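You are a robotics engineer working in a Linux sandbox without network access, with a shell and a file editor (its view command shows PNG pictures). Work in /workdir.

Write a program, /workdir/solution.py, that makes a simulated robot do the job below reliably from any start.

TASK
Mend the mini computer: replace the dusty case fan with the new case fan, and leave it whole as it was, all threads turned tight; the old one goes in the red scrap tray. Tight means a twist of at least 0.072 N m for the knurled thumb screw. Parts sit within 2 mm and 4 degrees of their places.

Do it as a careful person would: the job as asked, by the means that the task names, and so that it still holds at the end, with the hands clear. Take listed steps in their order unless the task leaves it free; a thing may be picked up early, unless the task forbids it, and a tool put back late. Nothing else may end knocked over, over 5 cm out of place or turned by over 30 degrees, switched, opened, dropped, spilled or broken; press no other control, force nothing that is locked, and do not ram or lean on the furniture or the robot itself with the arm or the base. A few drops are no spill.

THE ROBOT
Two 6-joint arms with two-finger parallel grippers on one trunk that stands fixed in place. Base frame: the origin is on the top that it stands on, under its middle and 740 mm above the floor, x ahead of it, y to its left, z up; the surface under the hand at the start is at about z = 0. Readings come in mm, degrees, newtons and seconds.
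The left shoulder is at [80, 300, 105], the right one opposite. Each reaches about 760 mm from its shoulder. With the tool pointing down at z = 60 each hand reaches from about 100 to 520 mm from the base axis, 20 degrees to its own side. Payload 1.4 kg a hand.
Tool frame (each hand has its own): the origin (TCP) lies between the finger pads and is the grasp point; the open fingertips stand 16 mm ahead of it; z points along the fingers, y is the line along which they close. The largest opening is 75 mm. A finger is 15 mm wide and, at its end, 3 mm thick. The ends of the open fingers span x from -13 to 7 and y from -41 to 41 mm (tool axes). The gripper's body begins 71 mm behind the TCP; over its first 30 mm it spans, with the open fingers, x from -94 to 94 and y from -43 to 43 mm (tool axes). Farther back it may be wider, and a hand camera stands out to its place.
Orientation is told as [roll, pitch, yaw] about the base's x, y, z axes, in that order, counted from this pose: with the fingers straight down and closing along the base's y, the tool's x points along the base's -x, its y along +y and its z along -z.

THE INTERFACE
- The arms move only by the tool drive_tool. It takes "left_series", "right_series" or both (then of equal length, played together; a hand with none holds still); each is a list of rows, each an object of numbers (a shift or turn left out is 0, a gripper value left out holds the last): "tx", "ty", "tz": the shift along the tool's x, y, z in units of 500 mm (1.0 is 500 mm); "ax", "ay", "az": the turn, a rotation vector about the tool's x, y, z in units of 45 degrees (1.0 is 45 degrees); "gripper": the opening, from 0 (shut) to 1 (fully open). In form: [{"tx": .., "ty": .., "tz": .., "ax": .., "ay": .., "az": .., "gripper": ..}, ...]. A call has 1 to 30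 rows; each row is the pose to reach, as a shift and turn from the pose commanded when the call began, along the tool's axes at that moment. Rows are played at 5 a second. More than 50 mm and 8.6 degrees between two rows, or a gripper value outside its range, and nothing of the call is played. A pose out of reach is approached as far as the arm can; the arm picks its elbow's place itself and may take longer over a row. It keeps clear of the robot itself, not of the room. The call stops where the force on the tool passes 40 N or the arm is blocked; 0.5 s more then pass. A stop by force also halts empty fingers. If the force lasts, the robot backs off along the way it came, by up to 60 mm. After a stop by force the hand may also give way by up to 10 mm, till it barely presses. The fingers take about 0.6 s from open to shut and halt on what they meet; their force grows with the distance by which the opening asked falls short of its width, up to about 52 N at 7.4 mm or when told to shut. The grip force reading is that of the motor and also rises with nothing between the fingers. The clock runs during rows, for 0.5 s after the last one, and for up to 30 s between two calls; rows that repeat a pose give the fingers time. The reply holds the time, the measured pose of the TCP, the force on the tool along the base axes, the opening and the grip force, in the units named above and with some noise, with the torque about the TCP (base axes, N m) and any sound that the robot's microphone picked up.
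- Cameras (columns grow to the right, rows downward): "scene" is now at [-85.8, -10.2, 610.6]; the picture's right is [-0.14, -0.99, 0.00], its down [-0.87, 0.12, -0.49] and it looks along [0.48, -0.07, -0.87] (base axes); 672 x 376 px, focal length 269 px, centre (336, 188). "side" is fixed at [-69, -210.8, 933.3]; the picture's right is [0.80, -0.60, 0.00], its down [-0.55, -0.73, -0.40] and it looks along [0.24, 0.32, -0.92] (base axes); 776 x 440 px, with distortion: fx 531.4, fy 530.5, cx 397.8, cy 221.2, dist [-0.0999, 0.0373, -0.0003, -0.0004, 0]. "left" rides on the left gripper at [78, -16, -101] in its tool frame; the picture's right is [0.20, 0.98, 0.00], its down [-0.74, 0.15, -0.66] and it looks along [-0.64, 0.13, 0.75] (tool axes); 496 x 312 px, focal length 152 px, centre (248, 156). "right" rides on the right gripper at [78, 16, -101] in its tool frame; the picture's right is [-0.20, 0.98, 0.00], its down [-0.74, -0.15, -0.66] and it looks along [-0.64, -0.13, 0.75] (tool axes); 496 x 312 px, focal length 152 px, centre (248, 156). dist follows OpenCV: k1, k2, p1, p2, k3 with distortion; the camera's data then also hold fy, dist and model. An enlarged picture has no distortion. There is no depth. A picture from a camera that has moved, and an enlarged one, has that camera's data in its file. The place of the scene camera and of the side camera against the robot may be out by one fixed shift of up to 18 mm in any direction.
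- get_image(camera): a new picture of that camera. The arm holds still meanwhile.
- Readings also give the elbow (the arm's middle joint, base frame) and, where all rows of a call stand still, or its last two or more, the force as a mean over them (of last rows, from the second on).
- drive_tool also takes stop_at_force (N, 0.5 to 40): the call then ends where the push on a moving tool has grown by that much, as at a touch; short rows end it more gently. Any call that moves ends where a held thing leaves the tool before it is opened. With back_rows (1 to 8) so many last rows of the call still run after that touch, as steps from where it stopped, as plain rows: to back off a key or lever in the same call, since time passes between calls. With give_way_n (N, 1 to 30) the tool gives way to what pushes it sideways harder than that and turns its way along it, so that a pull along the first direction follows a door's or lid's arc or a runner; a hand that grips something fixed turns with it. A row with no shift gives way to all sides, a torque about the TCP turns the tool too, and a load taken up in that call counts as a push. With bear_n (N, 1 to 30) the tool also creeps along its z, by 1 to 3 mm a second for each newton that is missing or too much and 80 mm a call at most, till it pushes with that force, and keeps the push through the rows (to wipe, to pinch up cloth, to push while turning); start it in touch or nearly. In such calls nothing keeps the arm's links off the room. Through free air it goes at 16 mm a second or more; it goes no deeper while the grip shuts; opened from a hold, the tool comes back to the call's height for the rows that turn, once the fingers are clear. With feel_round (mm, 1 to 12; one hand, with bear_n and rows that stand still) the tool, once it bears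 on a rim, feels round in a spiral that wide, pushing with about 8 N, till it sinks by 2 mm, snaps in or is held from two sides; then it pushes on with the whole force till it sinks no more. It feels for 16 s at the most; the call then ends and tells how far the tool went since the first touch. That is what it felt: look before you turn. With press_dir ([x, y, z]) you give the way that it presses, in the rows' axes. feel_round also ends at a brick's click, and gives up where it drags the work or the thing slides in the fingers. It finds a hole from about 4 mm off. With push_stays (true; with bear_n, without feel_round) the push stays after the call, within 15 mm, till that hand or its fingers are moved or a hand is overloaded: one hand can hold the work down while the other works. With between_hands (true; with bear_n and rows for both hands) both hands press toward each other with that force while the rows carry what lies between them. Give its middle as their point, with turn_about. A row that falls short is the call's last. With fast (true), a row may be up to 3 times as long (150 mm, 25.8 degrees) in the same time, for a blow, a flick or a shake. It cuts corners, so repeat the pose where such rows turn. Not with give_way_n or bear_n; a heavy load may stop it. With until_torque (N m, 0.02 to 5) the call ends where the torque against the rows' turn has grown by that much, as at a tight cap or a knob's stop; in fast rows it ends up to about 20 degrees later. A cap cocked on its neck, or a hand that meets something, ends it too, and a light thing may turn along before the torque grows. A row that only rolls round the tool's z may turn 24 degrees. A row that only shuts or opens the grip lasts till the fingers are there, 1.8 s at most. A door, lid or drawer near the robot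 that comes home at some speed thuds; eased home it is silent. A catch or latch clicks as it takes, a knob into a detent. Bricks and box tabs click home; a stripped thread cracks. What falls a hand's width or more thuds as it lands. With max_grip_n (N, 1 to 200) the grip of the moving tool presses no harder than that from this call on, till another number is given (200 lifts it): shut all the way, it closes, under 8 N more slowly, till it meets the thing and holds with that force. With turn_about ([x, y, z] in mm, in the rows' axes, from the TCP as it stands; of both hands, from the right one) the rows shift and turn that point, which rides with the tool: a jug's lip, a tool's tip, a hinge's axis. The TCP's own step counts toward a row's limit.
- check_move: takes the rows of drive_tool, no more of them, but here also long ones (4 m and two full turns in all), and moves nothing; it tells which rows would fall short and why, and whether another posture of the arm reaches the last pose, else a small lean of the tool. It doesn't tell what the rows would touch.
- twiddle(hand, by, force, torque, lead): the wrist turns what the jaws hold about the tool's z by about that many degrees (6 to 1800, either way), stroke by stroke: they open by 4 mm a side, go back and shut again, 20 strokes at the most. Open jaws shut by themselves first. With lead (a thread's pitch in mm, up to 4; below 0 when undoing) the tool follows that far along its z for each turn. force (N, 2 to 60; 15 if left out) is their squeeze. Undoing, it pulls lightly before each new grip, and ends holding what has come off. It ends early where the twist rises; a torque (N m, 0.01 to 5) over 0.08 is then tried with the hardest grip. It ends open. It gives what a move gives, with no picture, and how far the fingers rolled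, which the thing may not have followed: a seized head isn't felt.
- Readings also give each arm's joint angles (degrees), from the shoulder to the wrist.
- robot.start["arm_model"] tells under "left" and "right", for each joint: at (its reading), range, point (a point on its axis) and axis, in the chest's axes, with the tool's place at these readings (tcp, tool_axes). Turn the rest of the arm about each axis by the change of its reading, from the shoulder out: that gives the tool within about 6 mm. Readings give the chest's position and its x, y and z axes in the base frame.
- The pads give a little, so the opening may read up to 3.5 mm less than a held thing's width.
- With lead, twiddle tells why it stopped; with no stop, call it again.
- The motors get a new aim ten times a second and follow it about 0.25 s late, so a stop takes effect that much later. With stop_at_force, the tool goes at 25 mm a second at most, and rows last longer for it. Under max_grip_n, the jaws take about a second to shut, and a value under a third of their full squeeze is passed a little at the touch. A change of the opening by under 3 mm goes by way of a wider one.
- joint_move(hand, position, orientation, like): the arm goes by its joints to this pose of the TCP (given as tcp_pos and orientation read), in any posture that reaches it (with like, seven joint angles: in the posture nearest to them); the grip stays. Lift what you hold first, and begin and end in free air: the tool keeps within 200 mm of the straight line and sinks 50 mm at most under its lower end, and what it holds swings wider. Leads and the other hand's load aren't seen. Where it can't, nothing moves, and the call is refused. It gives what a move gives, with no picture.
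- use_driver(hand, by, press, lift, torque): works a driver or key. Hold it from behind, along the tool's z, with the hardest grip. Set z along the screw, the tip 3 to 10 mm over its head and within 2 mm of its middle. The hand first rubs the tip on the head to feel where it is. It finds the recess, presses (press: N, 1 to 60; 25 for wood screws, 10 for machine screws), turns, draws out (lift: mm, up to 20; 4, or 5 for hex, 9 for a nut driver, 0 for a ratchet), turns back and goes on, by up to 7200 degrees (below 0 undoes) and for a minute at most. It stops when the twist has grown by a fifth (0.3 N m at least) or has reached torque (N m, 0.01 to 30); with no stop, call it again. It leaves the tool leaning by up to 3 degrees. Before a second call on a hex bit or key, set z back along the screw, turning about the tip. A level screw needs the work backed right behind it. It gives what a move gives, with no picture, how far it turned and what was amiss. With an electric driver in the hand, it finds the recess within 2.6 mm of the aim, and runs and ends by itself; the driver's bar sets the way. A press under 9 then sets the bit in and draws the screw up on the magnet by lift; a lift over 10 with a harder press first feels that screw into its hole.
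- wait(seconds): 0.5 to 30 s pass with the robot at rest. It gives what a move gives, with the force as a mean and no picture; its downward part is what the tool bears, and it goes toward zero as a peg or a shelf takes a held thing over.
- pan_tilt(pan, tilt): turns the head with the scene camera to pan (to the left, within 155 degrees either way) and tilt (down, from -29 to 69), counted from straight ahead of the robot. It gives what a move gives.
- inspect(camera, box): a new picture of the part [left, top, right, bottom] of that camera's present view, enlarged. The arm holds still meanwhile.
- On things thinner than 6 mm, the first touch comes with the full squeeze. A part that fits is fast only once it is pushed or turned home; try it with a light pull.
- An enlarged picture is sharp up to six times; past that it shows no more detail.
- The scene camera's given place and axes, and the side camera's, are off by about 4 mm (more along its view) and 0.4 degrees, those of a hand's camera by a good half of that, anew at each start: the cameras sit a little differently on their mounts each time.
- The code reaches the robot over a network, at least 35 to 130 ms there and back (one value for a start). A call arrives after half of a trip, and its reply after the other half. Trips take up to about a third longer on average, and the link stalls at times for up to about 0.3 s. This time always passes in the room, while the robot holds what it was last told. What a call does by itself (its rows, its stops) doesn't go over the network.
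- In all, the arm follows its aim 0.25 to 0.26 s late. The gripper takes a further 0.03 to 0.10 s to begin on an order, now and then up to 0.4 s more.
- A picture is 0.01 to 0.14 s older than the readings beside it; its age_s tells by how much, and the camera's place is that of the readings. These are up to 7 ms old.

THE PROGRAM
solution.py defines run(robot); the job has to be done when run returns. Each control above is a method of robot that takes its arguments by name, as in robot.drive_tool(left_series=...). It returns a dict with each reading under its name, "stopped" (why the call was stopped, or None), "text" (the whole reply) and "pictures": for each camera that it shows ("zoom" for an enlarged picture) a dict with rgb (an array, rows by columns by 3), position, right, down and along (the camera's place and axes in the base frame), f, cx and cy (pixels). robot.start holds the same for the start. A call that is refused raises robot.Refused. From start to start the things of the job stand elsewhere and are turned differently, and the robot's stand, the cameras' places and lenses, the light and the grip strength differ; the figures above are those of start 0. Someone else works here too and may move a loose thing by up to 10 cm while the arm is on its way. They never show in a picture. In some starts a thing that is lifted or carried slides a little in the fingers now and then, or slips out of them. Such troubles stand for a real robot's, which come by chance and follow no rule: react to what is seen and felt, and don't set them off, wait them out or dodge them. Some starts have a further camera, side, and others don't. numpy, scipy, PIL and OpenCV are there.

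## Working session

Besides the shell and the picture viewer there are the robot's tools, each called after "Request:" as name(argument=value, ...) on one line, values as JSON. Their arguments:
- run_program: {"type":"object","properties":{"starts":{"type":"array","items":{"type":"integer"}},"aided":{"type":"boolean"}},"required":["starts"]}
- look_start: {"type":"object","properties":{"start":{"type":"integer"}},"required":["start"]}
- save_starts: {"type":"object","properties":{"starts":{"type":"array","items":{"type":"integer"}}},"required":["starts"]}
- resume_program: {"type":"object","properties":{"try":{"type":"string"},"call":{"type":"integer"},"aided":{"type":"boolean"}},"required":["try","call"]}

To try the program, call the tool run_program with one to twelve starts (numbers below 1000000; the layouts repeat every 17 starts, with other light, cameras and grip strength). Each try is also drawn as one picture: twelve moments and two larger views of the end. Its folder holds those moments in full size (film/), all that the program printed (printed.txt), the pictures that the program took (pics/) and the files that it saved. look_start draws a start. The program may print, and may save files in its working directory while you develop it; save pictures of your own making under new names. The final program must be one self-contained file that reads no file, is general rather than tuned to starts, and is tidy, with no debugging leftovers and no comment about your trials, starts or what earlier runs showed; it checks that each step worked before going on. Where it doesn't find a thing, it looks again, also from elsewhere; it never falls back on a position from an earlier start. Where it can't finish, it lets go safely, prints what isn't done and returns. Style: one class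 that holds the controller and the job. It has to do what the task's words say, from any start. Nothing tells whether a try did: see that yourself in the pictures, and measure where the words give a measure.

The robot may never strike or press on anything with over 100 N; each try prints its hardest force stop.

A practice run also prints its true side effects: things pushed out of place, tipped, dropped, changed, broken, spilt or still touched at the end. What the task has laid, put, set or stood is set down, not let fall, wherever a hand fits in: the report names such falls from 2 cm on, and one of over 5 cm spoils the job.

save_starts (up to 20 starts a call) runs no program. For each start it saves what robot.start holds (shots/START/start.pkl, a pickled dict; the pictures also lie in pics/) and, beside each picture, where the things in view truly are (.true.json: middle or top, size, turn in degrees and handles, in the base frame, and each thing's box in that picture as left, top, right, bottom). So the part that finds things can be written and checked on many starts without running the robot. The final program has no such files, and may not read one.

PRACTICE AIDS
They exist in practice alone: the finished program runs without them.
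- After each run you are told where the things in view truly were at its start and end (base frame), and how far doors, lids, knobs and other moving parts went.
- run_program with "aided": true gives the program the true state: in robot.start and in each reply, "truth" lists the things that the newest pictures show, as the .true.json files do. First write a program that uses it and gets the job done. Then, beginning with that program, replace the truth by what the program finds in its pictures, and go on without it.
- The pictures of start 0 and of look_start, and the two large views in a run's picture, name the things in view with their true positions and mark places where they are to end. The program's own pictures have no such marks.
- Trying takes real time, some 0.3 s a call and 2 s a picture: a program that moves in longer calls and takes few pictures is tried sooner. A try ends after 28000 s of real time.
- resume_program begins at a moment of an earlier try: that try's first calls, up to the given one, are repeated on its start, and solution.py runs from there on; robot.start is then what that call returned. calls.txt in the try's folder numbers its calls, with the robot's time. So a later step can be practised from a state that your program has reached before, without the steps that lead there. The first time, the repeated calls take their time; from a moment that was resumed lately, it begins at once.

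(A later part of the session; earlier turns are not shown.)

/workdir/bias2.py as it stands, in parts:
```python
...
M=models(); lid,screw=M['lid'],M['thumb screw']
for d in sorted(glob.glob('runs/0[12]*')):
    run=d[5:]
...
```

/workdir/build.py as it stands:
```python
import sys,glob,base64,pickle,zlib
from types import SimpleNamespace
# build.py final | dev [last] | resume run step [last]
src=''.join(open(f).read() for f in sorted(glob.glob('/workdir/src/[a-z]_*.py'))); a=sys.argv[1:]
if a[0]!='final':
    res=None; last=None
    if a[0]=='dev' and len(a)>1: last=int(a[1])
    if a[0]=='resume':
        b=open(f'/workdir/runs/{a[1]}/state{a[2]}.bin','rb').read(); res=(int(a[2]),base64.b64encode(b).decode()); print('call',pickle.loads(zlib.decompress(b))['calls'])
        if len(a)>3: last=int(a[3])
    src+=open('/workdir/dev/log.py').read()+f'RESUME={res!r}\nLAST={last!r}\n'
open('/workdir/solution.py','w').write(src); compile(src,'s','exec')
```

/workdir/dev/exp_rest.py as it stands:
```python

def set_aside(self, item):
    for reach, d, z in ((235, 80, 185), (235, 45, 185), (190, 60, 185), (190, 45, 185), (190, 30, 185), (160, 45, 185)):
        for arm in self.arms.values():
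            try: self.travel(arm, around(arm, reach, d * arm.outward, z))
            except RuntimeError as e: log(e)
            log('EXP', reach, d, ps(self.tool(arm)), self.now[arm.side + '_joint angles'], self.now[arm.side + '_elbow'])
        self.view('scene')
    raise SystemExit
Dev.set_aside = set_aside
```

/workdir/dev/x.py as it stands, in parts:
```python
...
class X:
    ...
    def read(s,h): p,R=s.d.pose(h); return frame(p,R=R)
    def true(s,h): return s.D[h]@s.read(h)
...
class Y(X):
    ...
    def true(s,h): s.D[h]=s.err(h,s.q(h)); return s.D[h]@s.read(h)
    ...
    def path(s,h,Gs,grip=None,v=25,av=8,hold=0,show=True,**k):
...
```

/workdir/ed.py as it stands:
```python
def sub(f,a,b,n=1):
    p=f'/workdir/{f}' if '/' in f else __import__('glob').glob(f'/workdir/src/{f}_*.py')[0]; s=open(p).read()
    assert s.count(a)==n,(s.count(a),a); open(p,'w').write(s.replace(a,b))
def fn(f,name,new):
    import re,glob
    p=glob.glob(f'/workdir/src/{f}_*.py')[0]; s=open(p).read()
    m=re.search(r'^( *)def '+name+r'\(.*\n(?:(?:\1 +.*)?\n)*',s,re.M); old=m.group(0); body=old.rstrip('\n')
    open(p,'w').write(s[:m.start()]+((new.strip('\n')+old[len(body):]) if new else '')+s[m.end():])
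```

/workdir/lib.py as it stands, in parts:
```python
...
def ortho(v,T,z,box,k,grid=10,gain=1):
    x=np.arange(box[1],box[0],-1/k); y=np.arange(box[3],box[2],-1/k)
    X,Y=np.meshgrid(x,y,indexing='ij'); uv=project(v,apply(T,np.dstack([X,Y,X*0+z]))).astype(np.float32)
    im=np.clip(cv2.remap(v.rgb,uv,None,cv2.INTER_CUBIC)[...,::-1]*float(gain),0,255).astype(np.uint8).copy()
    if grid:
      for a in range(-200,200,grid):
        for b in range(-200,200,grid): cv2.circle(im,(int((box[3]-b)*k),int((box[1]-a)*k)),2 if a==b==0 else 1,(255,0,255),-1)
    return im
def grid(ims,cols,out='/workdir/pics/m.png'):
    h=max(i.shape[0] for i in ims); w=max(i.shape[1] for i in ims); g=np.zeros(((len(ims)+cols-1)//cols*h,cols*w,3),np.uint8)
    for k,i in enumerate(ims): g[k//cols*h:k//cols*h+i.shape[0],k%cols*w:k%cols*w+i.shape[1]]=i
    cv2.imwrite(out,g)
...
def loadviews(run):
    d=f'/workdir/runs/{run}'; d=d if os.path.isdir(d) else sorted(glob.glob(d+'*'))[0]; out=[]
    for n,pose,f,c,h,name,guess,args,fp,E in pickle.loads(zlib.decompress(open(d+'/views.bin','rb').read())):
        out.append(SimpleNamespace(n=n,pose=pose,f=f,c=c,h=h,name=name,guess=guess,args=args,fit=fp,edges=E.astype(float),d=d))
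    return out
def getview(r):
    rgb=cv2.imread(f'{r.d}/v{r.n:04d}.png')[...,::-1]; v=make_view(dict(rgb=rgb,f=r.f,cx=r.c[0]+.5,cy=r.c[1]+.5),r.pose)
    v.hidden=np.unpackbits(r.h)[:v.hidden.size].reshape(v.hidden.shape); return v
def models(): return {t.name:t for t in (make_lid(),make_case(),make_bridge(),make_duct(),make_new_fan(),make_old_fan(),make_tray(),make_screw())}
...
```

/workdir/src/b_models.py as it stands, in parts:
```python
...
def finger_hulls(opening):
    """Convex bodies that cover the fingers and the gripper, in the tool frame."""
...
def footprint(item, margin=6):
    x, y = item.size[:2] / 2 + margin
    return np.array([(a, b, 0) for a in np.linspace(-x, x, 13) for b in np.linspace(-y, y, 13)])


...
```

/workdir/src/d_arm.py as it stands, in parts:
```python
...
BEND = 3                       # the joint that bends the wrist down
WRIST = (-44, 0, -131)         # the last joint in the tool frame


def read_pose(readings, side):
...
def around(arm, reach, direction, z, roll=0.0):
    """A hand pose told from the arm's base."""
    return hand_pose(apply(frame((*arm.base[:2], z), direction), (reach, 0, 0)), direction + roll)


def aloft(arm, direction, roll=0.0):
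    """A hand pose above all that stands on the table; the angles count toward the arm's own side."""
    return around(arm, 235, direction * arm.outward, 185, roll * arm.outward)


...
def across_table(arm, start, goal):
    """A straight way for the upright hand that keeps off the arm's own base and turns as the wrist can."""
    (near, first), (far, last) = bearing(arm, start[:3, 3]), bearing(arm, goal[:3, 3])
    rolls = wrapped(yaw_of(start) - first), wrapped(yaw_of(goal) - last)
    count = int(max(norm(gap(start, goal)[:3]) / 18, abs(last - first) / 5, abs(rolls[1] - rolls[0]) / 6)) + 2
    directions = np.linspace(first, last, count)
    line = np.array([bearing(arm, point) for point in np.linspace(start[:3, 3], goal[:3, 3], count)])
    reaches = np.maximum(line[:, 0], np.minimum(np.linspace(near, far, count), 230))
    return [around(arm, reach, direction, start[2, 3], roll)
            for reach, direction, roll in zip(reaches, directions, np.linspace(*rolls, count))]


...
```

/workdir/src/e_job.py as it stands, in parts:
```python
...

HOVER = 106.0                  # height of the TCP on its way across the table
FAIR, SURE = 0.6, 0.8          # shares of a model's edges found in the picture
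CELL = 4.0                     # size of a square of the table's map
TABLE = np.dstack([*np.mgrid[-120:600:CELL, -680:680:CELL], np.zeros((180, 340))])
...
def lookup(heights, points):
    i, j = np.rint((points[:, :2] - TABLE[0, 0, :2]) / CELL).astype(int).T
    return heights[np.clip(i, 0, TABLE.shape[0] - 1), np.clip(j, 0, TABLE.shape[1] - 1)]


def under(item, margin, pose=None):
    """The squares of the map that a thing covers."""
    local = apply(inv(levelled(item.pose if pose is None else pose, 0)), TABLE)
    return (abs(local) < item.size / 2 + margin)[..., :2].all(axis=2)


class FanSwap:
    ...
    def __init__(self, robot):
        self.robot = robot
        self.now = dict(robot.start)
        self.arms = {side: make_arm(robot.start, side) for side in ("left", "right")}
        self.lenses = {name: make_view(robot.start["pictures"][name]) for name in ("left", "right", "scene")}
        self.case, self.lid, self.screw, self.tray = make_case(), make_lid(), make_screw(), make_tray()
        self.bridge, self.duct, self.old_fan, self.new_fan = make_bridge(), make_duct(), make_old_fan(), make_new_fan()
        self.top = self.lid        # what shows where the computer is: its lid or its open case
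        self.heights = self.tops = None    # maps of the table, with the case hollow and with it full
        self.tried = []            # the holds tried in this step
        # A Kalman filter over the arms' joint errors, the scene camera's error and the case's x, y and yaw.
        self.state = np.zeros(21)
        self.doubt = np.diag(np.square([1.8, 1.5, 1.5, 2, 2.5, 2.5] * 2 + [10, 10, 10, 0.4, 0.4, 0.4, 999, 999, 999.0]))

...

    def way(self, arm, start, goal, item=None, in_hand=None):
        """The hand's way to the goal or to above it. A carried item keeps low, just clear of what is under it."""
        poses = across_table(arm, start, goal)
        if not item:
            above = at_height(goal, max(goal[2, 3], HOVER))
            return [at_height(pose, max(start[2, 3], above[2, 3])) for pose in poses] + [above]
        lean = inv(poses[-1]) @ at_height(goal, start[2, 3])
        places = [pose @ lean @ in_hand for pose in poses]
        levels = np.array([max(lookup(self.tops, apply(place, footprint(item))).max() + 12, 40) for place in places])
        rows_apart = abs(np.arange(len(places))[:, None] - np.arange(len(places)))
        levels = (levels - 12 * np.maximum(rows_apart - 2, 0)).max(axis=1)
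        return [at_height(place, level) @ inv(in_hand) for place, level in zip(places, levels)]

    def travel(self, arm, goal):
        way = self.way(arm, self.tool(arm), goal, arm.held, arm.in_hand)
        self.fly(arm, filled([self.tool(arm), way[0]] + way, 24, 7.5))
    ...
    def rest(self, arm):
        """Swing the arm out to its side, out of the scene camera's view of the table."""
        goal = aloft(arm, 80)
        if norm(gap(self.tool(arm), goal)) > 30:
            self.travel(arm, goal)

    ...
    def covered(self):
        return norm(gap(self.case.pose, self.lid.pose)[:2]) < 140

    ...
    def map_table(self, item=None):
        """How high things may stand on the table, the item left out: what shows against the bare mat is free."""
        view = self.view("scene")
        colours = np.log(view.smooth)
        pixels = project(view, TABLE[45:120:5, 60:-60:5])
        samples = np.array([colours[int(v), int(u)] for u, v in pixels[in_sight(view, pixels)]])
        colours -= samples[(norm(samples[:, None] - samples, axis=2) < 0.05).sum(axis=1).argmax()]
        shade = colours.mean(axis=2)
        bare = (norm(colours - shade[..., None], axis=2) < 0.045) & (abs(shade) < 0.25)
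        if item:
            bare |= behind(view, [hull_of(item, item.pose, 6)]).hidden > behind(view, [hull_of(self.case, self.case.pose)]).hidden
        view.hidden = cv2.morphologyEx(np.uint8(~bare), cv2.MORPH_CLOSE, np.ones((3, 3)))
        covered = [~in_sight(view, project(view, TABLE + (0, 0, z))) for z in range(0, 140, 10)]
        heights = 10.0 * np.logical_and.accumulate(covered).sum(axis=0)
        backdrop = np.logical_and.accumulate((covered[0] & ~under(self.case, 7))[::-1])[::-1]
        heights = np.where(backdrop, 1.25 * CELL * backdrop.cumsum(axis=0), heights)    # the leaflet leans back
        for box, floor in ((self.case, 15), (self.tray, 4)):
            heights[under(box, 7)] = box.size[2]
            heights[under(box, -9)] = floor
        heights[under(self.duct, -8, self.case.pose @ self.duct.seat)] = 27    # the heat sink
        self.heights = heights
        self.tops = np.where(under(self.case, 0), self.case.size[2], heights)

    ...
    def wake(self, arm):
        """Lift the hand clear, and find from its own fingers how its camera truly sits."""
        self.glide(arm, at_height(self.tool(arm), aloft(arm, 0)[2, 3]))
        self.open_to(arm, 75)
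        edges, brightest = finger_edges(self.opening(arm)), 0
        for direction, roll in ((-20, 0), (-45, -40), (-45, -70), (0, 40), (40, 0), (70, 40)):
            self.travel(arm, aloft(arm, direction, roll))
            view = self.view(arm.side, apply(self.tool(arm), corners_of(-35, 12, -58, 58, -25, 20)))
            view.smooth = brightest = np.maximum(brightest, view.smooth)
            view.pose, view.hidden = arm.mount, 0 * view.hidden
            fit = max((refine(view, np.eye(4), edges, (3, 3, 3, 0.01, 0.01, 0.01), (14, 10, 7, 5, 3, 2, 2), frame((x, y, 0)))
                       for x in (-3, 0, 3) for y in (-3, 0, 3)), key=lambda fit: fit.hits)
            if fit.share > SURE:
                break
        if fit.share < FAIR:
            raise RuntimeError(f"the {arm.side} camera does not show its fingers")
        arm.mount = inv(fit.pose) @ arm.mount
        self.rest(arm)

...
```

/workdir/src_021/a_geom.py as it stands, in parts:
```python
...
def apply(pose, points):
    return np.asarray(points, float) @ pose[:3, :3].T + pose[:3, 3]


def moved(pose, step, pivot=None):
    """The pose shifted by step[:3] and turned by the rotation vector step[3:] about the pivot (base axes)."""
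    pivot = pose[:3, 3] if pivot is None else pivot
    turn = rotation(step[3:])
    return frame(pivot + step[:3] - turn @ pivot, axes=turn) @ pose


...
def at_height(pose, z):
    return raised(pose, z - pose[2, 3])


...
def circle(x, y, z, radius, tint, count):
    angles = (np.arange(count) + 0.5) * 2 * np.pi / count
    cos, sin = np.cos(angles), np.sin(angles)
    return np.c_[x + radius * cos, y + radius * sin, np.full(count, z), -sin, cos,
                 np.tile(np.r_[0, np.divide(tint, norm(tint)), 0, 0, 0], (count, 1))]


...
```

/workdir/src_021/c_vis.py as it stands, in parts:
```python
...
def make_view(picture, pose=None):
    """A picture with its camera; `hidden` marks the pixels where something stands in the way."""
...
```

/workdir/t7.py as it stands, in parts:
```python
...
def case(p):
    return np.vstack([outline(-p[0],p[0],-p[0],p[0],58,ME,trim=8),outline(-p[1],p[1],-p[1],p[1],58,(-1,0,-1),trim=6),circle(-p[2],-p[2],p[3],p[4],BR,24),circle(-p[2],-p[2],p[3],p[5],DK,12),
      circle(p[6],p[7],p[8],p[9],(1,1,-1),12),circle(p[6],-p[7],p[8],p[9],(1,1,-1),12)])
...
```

```bash
cd /workdir && ./L 030_start14/ | cut -c1-170; python3 - <<'E'
from lib import *
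d=pickle.loads(zlib.decompress(open('runs/024_start14/state2.bin','rb').read())); p,f,c,s=d['lens']['scene']; P=moved(p,d['state'][12:18])
ims=[]
for fn in sorted(glob.glob('/workdir/runs/030_start14/v*.png')):
    v=make_view(dict(rgb=cv2.imread(fn)[...,::-1],f=f,cx=c[0]+.5,cy=c[1]+.5),P)
    im=ortho(v,np.eye(4),0,(-50,520,-680,680),0.5,0,1.2)
    for x in range(0,600,100):
        for y in range(-600,700,100): cv2.circle(im,(int((680-y)*.5),int((520-x)*.5)),2,(255,0,255),-1)
    ims.append(im)
grid(ims,2)
E
```

```text
 162 0 STEP 2 take off the lid
 163 451 EXP 235 80 (101.7,530.2,184.7 y79.8 t2.6) [-77.0,-0.1,0.0,88.3,84.9,90.6,-1.8] [64.0,319.0,368.9]
 164 454 EXP 235 80 (102.4,-532.3,184.2 y-80.2 t8.9) [-81.7,-4.0,0.0,93.6,84.9,90.3,-1.8] [60.1,-302.1,368.0]
 166 457 EXP 235 45 (228.7,465.2,184.2 y45.5 t2.8) [-42.0,0.3,0.0,88.0,84.7,90.2,-1.1] [75.9,313.9,368.9]
 167 461 EXP 235 45 (229.6,-465.4,184.9 y-44.0 t9.1) [-46.3,-3.9,0.0,93.4,84.8,90.0,-2.7] [61.1,-301.0,368.0]
 169 464 EXP 190 60 (152.9,463.9,185.0 y59.9 t3.5) [-57.6,-10.6,0.0,97.6,85.4,91.0,-2.1] [44.9,276.0,364.9]
 170 467 EXP 190 60 (155.4,-464.2,186.1 y-60.6 t11.8) [-61.6,-16.1,0.0,102.8,85.1,91.0,-1.3] [35.0,-253.0,359.0]
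 172 470 EXP 190 45 (196.1,434.4,184.4 y45.0 t3.9) [-42.2,-10.3,0.0,97.5,84.7,90.1,-1.7] [39.8,282.2,365.0]
 173 473 EXP 190 45 (193.6,-435.0,185.0 y-44.8 t11.4) [-47.2,-15.7,0.0,102.9,85.0,90.0,-2.9] [24.9,-262.0,359.0]
 175 476 EXP 190 30 (223.4,395.6,184.6 y29.7 t4.0) [-27.7,-10.8,0.0,97.8,84.9,90.4,-2.6] [33.8,285.9,363.9]
 176 479 EXP 190 30 (224.1,-394.3,183.7 y-30.2 t11.2) [-31.6,-16.0,0.0,103.2,84.8,90.6,-1.9] [14.9,-272.0,359.0]
 178 481 EXP 160 45 (172.1,414.3,185.3 y44.9 t6.1) [-42.6,-18.7,0.0,103.2,85.3,91.0,-2.1] [12.0,256.0,355.0]
 179 484 EXP 160 45 (173.5,-413.2,185.4 y-44.9 t15.2) [-46.8,-25.4,0.0,108.6,85.0,90.5,-2.3] [-3.8,-232.0,344.2]
 180 484 END
 180 484 TRUTH new[143,201,5]y112; lid[214,-20,63]y-90; screw[156,-79,67]y99; tray[190,-220,15]y-90
```

View /workdir/pics/m.png

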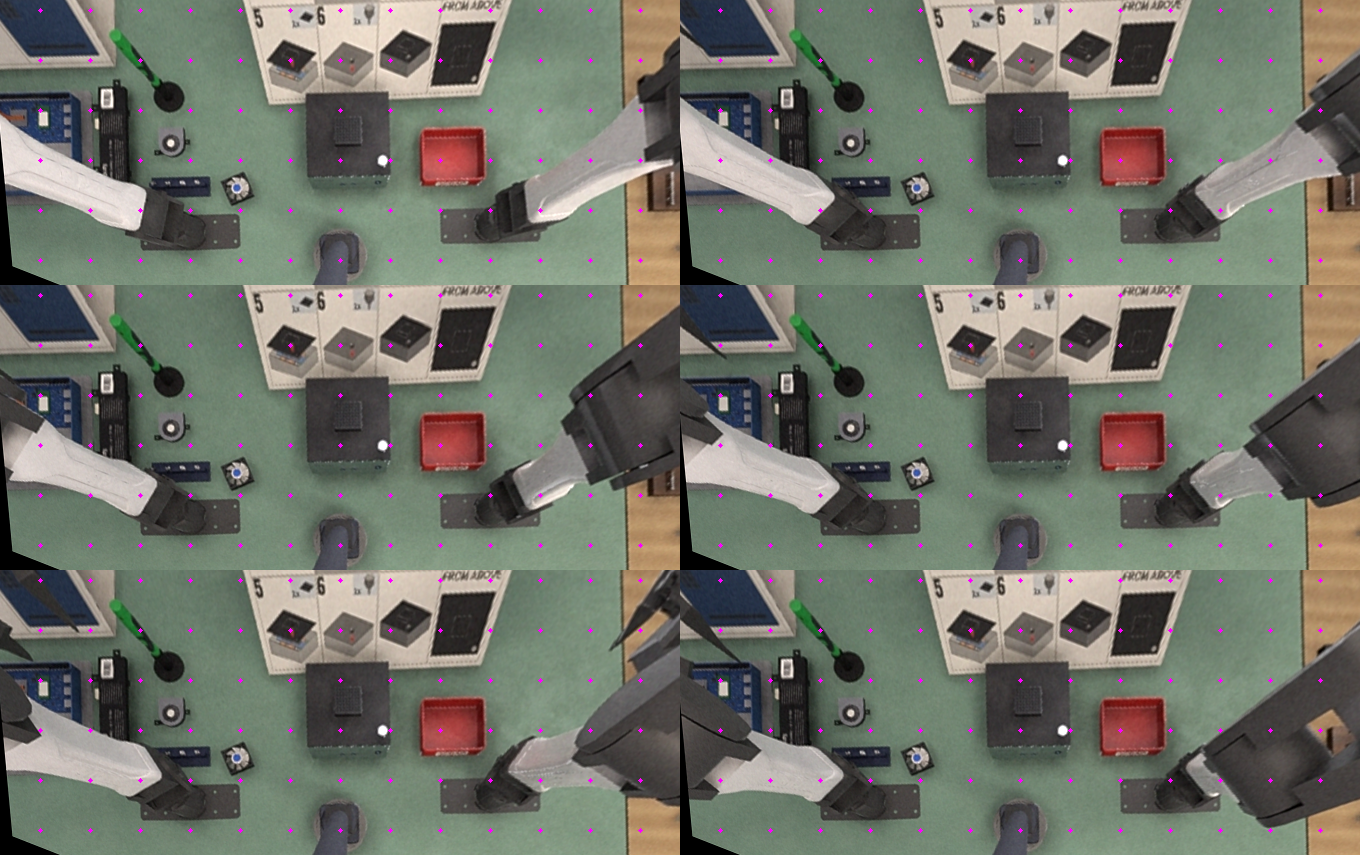

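```bash
cd /workdir && sed -i 's/for reach, d, z in .*/for reach, d, z in ((300, 90, 185), (350, 80, 185), (350, 95, 185), (400, 90, 185)):/' dev/exp_rest.py && python3 build.py resume 024_start14 2 3 && cat dev/exp_rest.py >> solution.py
```

```text
call 162
```

Request:
resume_program(try="024_start14", call=162, aided=true)

```text
start 14: the program ran to its end; ended at 474 s after 12 calls; force stops 0; side effects: none; picture: runs/031_start14/film.png
truly, at the start (base frame, mm): new case fan middle [143.0, 201.0, 5.0], turned 112.0 degrees; mini computer lid middle [215.0, -20.0, 63.0], turned -90.0 degrees; knurled thumb screw middle [156.0, -79.0, 63.0], turned -90.0 degrees; scrap top [190.0, -220.0, 4.0], turned -90.0 degrees; green cross screwdriver middle [331.0, 335.0, 70.0], turned -90.0 degrees; screwdriver foot middle [330.0, 335.0, 20.0], turned -90.0 degrees; red scrap tray middle [190.0, -220.0, 15.0], turned -90.0 degrees; netbook blower middle [238.0, 330.0, 4.0], turned -90.0 degrees; flat netbook battery middle [240.0, 442.0, 17.0], turned 0.0 degrees; leaflet middle [410.0, -73.0, 133.0], turned -89.0 degrees; screw rail middle [150.0, 315.0, 9.0], turned -90.0 degrees; mini computer middle [215.0, -20.0, 29.0], turned -90.0 degrees; leaflet middle [489.0, 650.0, 133.0], turned -90.0 degrees; blue netbook middle [235.0, 650.0, 13.0], turned -90.0 degrees; nickel contact plate middle [117.0, -640.0, 15.0], turned -90.0 degrees; black pack lid middle [295.0, -710.0, 14.0], turned -90.0 degrees
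truly, at the end (base frame, mm): new case fan middle [143.0, 201.0, 5.0], turned 112.0 degrees; mini computer lid middle [214.0, -20.0, 63.0], turned -90.0 degrees; knurled thumb screw middle [156.0, -79.0, 67.0], turned 99.0 degrees; scrap top [190.0, -220.0, 4.0], turned -90.0 degrees; nickel contact plate middle [117.0, -720.0, 15.0], turned -90.0 degrees; nickel contact plate middle [117.0, -680.0, 15.0], turned -90.0 degrees; nickel contact plate middle [117.0, -640.0, 15.0], turned -90.0 degrees; slotted parts block middle [132.0, -700.0, 7.0], turned -90.0 degrees; green guard board middle [172.0, -700.0, 15.0], turned -90.0 degrees; blue netbook middle [235.0, 650.0, 13.0], turned -90.0 degrees; black pack lid middle [295.0, -710.0, 14.0], turned -90.0 degrees; flat netbook battery middle [240.0, 442.0, 17.0], turned 0.0 degrees; leaflet middle [489.0, 650.0, 133.0], turned -90.0 degrees; screw rail middle [150.0, 315.0, 9.0], turned -90.0 degrees; netbook blower middle [238.0, 330.0, 4.0], turned -90.0 degrees
```

```bash
cd /workdir && ./L 031_start14/ | cut -c1-170; python3 - <<'E'
from lib import *
d=pickle.loads(zlib.decompress(open('runs/024_start14/state2.bin','rb').read())); p,f,c,s=d['lens']['scene']; P=moved(p,d['state'][12:18])
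ims=[]
for fn in sorted(glob.glob('/workdir/runs/031_start14/v*.png')):
    v=make_view(dict(rgb=cv2.imread(fn)[...,::-1],f=f,cx=c[0]+.5,cy=c[1]+.5),P)
    im=ortho(v,np.eye(4),0,(-50,520,-680,680),0.5,0,1.2)
    for x in range(0,600,100):
        for y in range(-600,700,100): cv2.circle(im,(int((680-y)*.5),int((520-x)*.5)),2,(255,0,255),-1)
    ims.append(im)
grid(ims,2)
import json
L={}
for s in range(17):
    T=[]
    for f in glob.glob(f'/workdir/shots/{s}/**/*.true.json',recursive=True):
        d=json.load(open(f)); T+=[t for t in (d if isinstance(d,list) else d.get('things',d)) if 'centre' in t]
    pc=[t for t in T if t['name']=='mini computer'][0]['centre']
    for t in T:
        if t['foot_top_z'][1]>80 and not (t['name']=='leaflet' and abs(t['centre'][1]-pc[1])<300): L.setdefault((t['name'],t['centre'][0]-pc[0],t['centre'][1]-pc[1],t['foot_top_z'][1]),[]).append(s)
for k,v in L.items(): print(k,v)
E
```

```text
 162 0 STEP 2 take off the lid
 163 452 EXP 300 90 (60.4,600.1,184.4 y90.1 t4.6) [-87.5,13.0,0.0,73.4,84.7,90.6,-1.7] [63.0,379.0,361.9]
 164 455 EXP 300 90 (62.5,-602.8,185.3 y-89.5 t9.9) [-91.7,10.0,0.0,78.9,84.7,90.3,-2.4] [58.1,-366.1,365.0]
 166 458 EXP 350 80 (121.5,644.0,185.4 y80.1 t7.9) [-77.2,22.1,0.0,60.8,85.1,90.4,-1.7] [86.9,415.9,349.9]
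 167 461 EXP 350 80 (122.3,-642.8,185.6 y-79.7 t11.8) [-81.7,19.0,0.0,67.6,85.2,90.0,-2.3] [75.0,-405.1,354.9]
 169 465 EXP 350 95 (30.4,646.8,184.5 y94.9 t7.4) [-92.5,22.2,0.0,60.9,85.4,90.4,-1.9] [54.9,420.2,349.1]
 170 468 EXP 350 95 (29.7,-647.2,184.7 y-95.2 t11.8) [-97.2,18.9,0.0,67.8,84.9,90.4,-2.1] [46.9,-405.1,354.8]
 172 471 EXP 400 90 (61.1,701.8,184.9 y89.8 t13.1) [-87.2,31.2,0.0,47.2,84.3,90.3,-2.0] [68.1,457.1,330.8]
 173 474 EXP 400 90 (58.9,-701.7,186.5 y-90.1 t15.7) [-91.9,29.1,0.0,53.1,85.6,90.6,-2.5] [55.2,-448.1,335.9]
 174 474 END
 174 474 TRUTH new[143,201,5]y112; lid[214,-20,63]y-90; screw[156,-79,67]y99
('green cross screwdriver', 116.0, 355.0, 134.0) [0, 0, 0, 0, 1, 1, 1, 1, 2, 2, 2, 2, 3, 3, 3, 3, 4, 4, 4, 4, 5, 5, 5, 5, 6, 6, 6, 6, 7, 7, 7, 7, 8, 8, 8, 8, 9, 9, 9, 9, 10, 10, 10, 10, 11, 11, 11, 11, 12, 12, 12, 12, 13, 13, 13, 13, 14, 14, 14, 14, 15, 15, 15, 15, 16, 16, 16, 16]
('leaflet', 274.0, 670.0, 265.0) [5, 5, 5, 5, 13, 13, 13, 13, 14, 14, 14, 14, 15, 15, 15, 15]
```

View /workdir/pics/m.png

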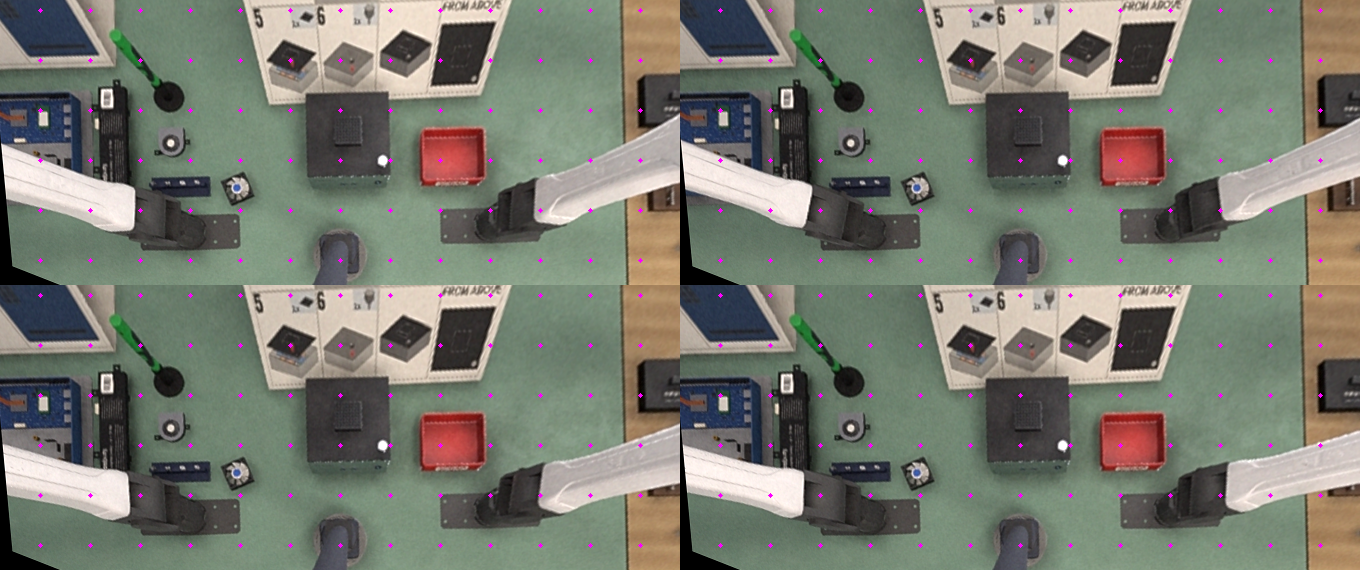

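```bash
cd /workdir && cat > e1.py <<'E'
from ed import *
fn('e','way','''
    def way(self, arm, start, goal, item=None, in_hand=None):
        """The hand's way to the goal or to above it. A carried item keeps low, just clear of what is under it."""
        poses, points = across_table(arm, start, goal), np.vstack(finger_hulls(60))
        lowest, end = max(start[2, 3], goal[2, 3], HOVER), [at_height(goal, max(goal[2, 3], HOVER))]
        if item:
            poses = [pose @ inv(poses[-1]) @ at_height(goal, 0) for pose in poses]
            points = np.vstack([points, apply(in_hand, footprint(item))])
            lowest, end = 40 + inv(in_hand)[2, 3], []
        levels = np.array([(lookup(self.tops, apply(pose, points)) + 12 - apply(pose, points)[:, 2]).max()
                           for pose in poses])
        rows_apart = abs(np.arange(len(poses))[:, None] - np.arange(len(poses)))
        levels = (levels - 12 * np.maximum(rows_apart - 2, 0)).max(axis=1)
        return [at_height(pose, max(level, lowest)) for pose, level in zip(poses, levels)] + end
''')
sub('d','''    return [around(arm, reach, direction, start[2, 3], roll)''','''    return [around(arm, reach, direction, 0, roll)''')
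sub('d','''"""A straight way for the upright hand that keeps off''','''"""The track of the upright hand on the table: straight, but it keeps off''')
sub('e',"goal = aloft(arm, 80)","goal = around(arm, 330, 92 * arm.outward, ALOFT)")
sub('e',"aloft(arm, 0)[2, 3]","ALOFT")
sub('d',"direction * arm.outward, 185,","direction * arm.outward, ALOFT,")
sub('d','''WRIST = (-44, 0, -131)         # the last joint in the tool frame
''','''WRIST = (-44, 0, -131)         # the last joint in the tool frame
HOVER, ALOFT = 106.0, 185.0    # heights of the TCP: just over the computer, and over all that stands about
''')
sub('e','''HOVER = 106.0                  # height of the TCP on its way across the table
''','')
sub('e',"self.heights = self.tops = None ","self.heights = self.tops = TABLE[..., 2] ")
sub('e','''        backdrop = np.logical_and.accumulate((covered[0] & ~under(self.case, 7))[::-1])[::-1]
        heights = np.where(backdrop, 1.25 * CELL * backdrop.cumsum(axis=0), heights)    # the leaflet leans back
''','''        beyond = TABLE[..., 0] - self.case.pose[0, 3] - 80
        backdrop = cv2.blur(np.float32((heights > 100) & (beyond > 0)), (15, 15)) > 0.6
        backdrop = (cv2.dilate(np.uint8(backdrop), np.ones((13, 13))) > 0) & (beyond > 0)
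        heights[backdrop] = 1.6 * beyond[backdrop]    # the leaflet behind the computer leans back
        heights[under(self.case, 45) & (heights > 60)] = 60
''')
E
python3 e1.py; python3 mp2.py 024_start13:2 024_start14:9 024_start9:9 024_start4:6
cat > cal.py <<'E'
from lib import *
M=models(); lid,screw=M['lid'],M['thumb screw']
seen=set(); ims=[]
for d in sorted(glob.glob('runs/0[12]*'),reverse=True):
    run=d[5:]; s=run.split('start')[1]
    if s in seen or not os.path.exists(d+'/state1.bin') or not os.path.exists(d+'/state0.bin'): continue
    try: R=loadviews(run)
    except Exception: continue
    seen.add(s)
    c=pickle.loads(zlib.decompress(open(d+'/state1.bin','rb').read()))['calls']
    rs=[r for r in R if r.name=='lid' and r.n<=c+6]
    sc=[r for r in rs if r.pose[2,3]>400][-1:]; hd=[r for r in rs if r.pose[2,3]<400][-3:]
    for r in sc+hd:
        v=getview(r); place=r.fit@inv(lid.seat)@screw.seat
        im=ortho(v,place,25,(-13,13,-13,13),6,0); 
        cv2.circle(im,(78,78),int(7.4*6),(255,0,255),1); cv2.putText(im,s,(2,12),0,.4,(0,255,0)); ims.append(im)
grid(ims,8,'/workdir/pics/a.png')
E
python3 cal.py
```

```text
(no output)
```

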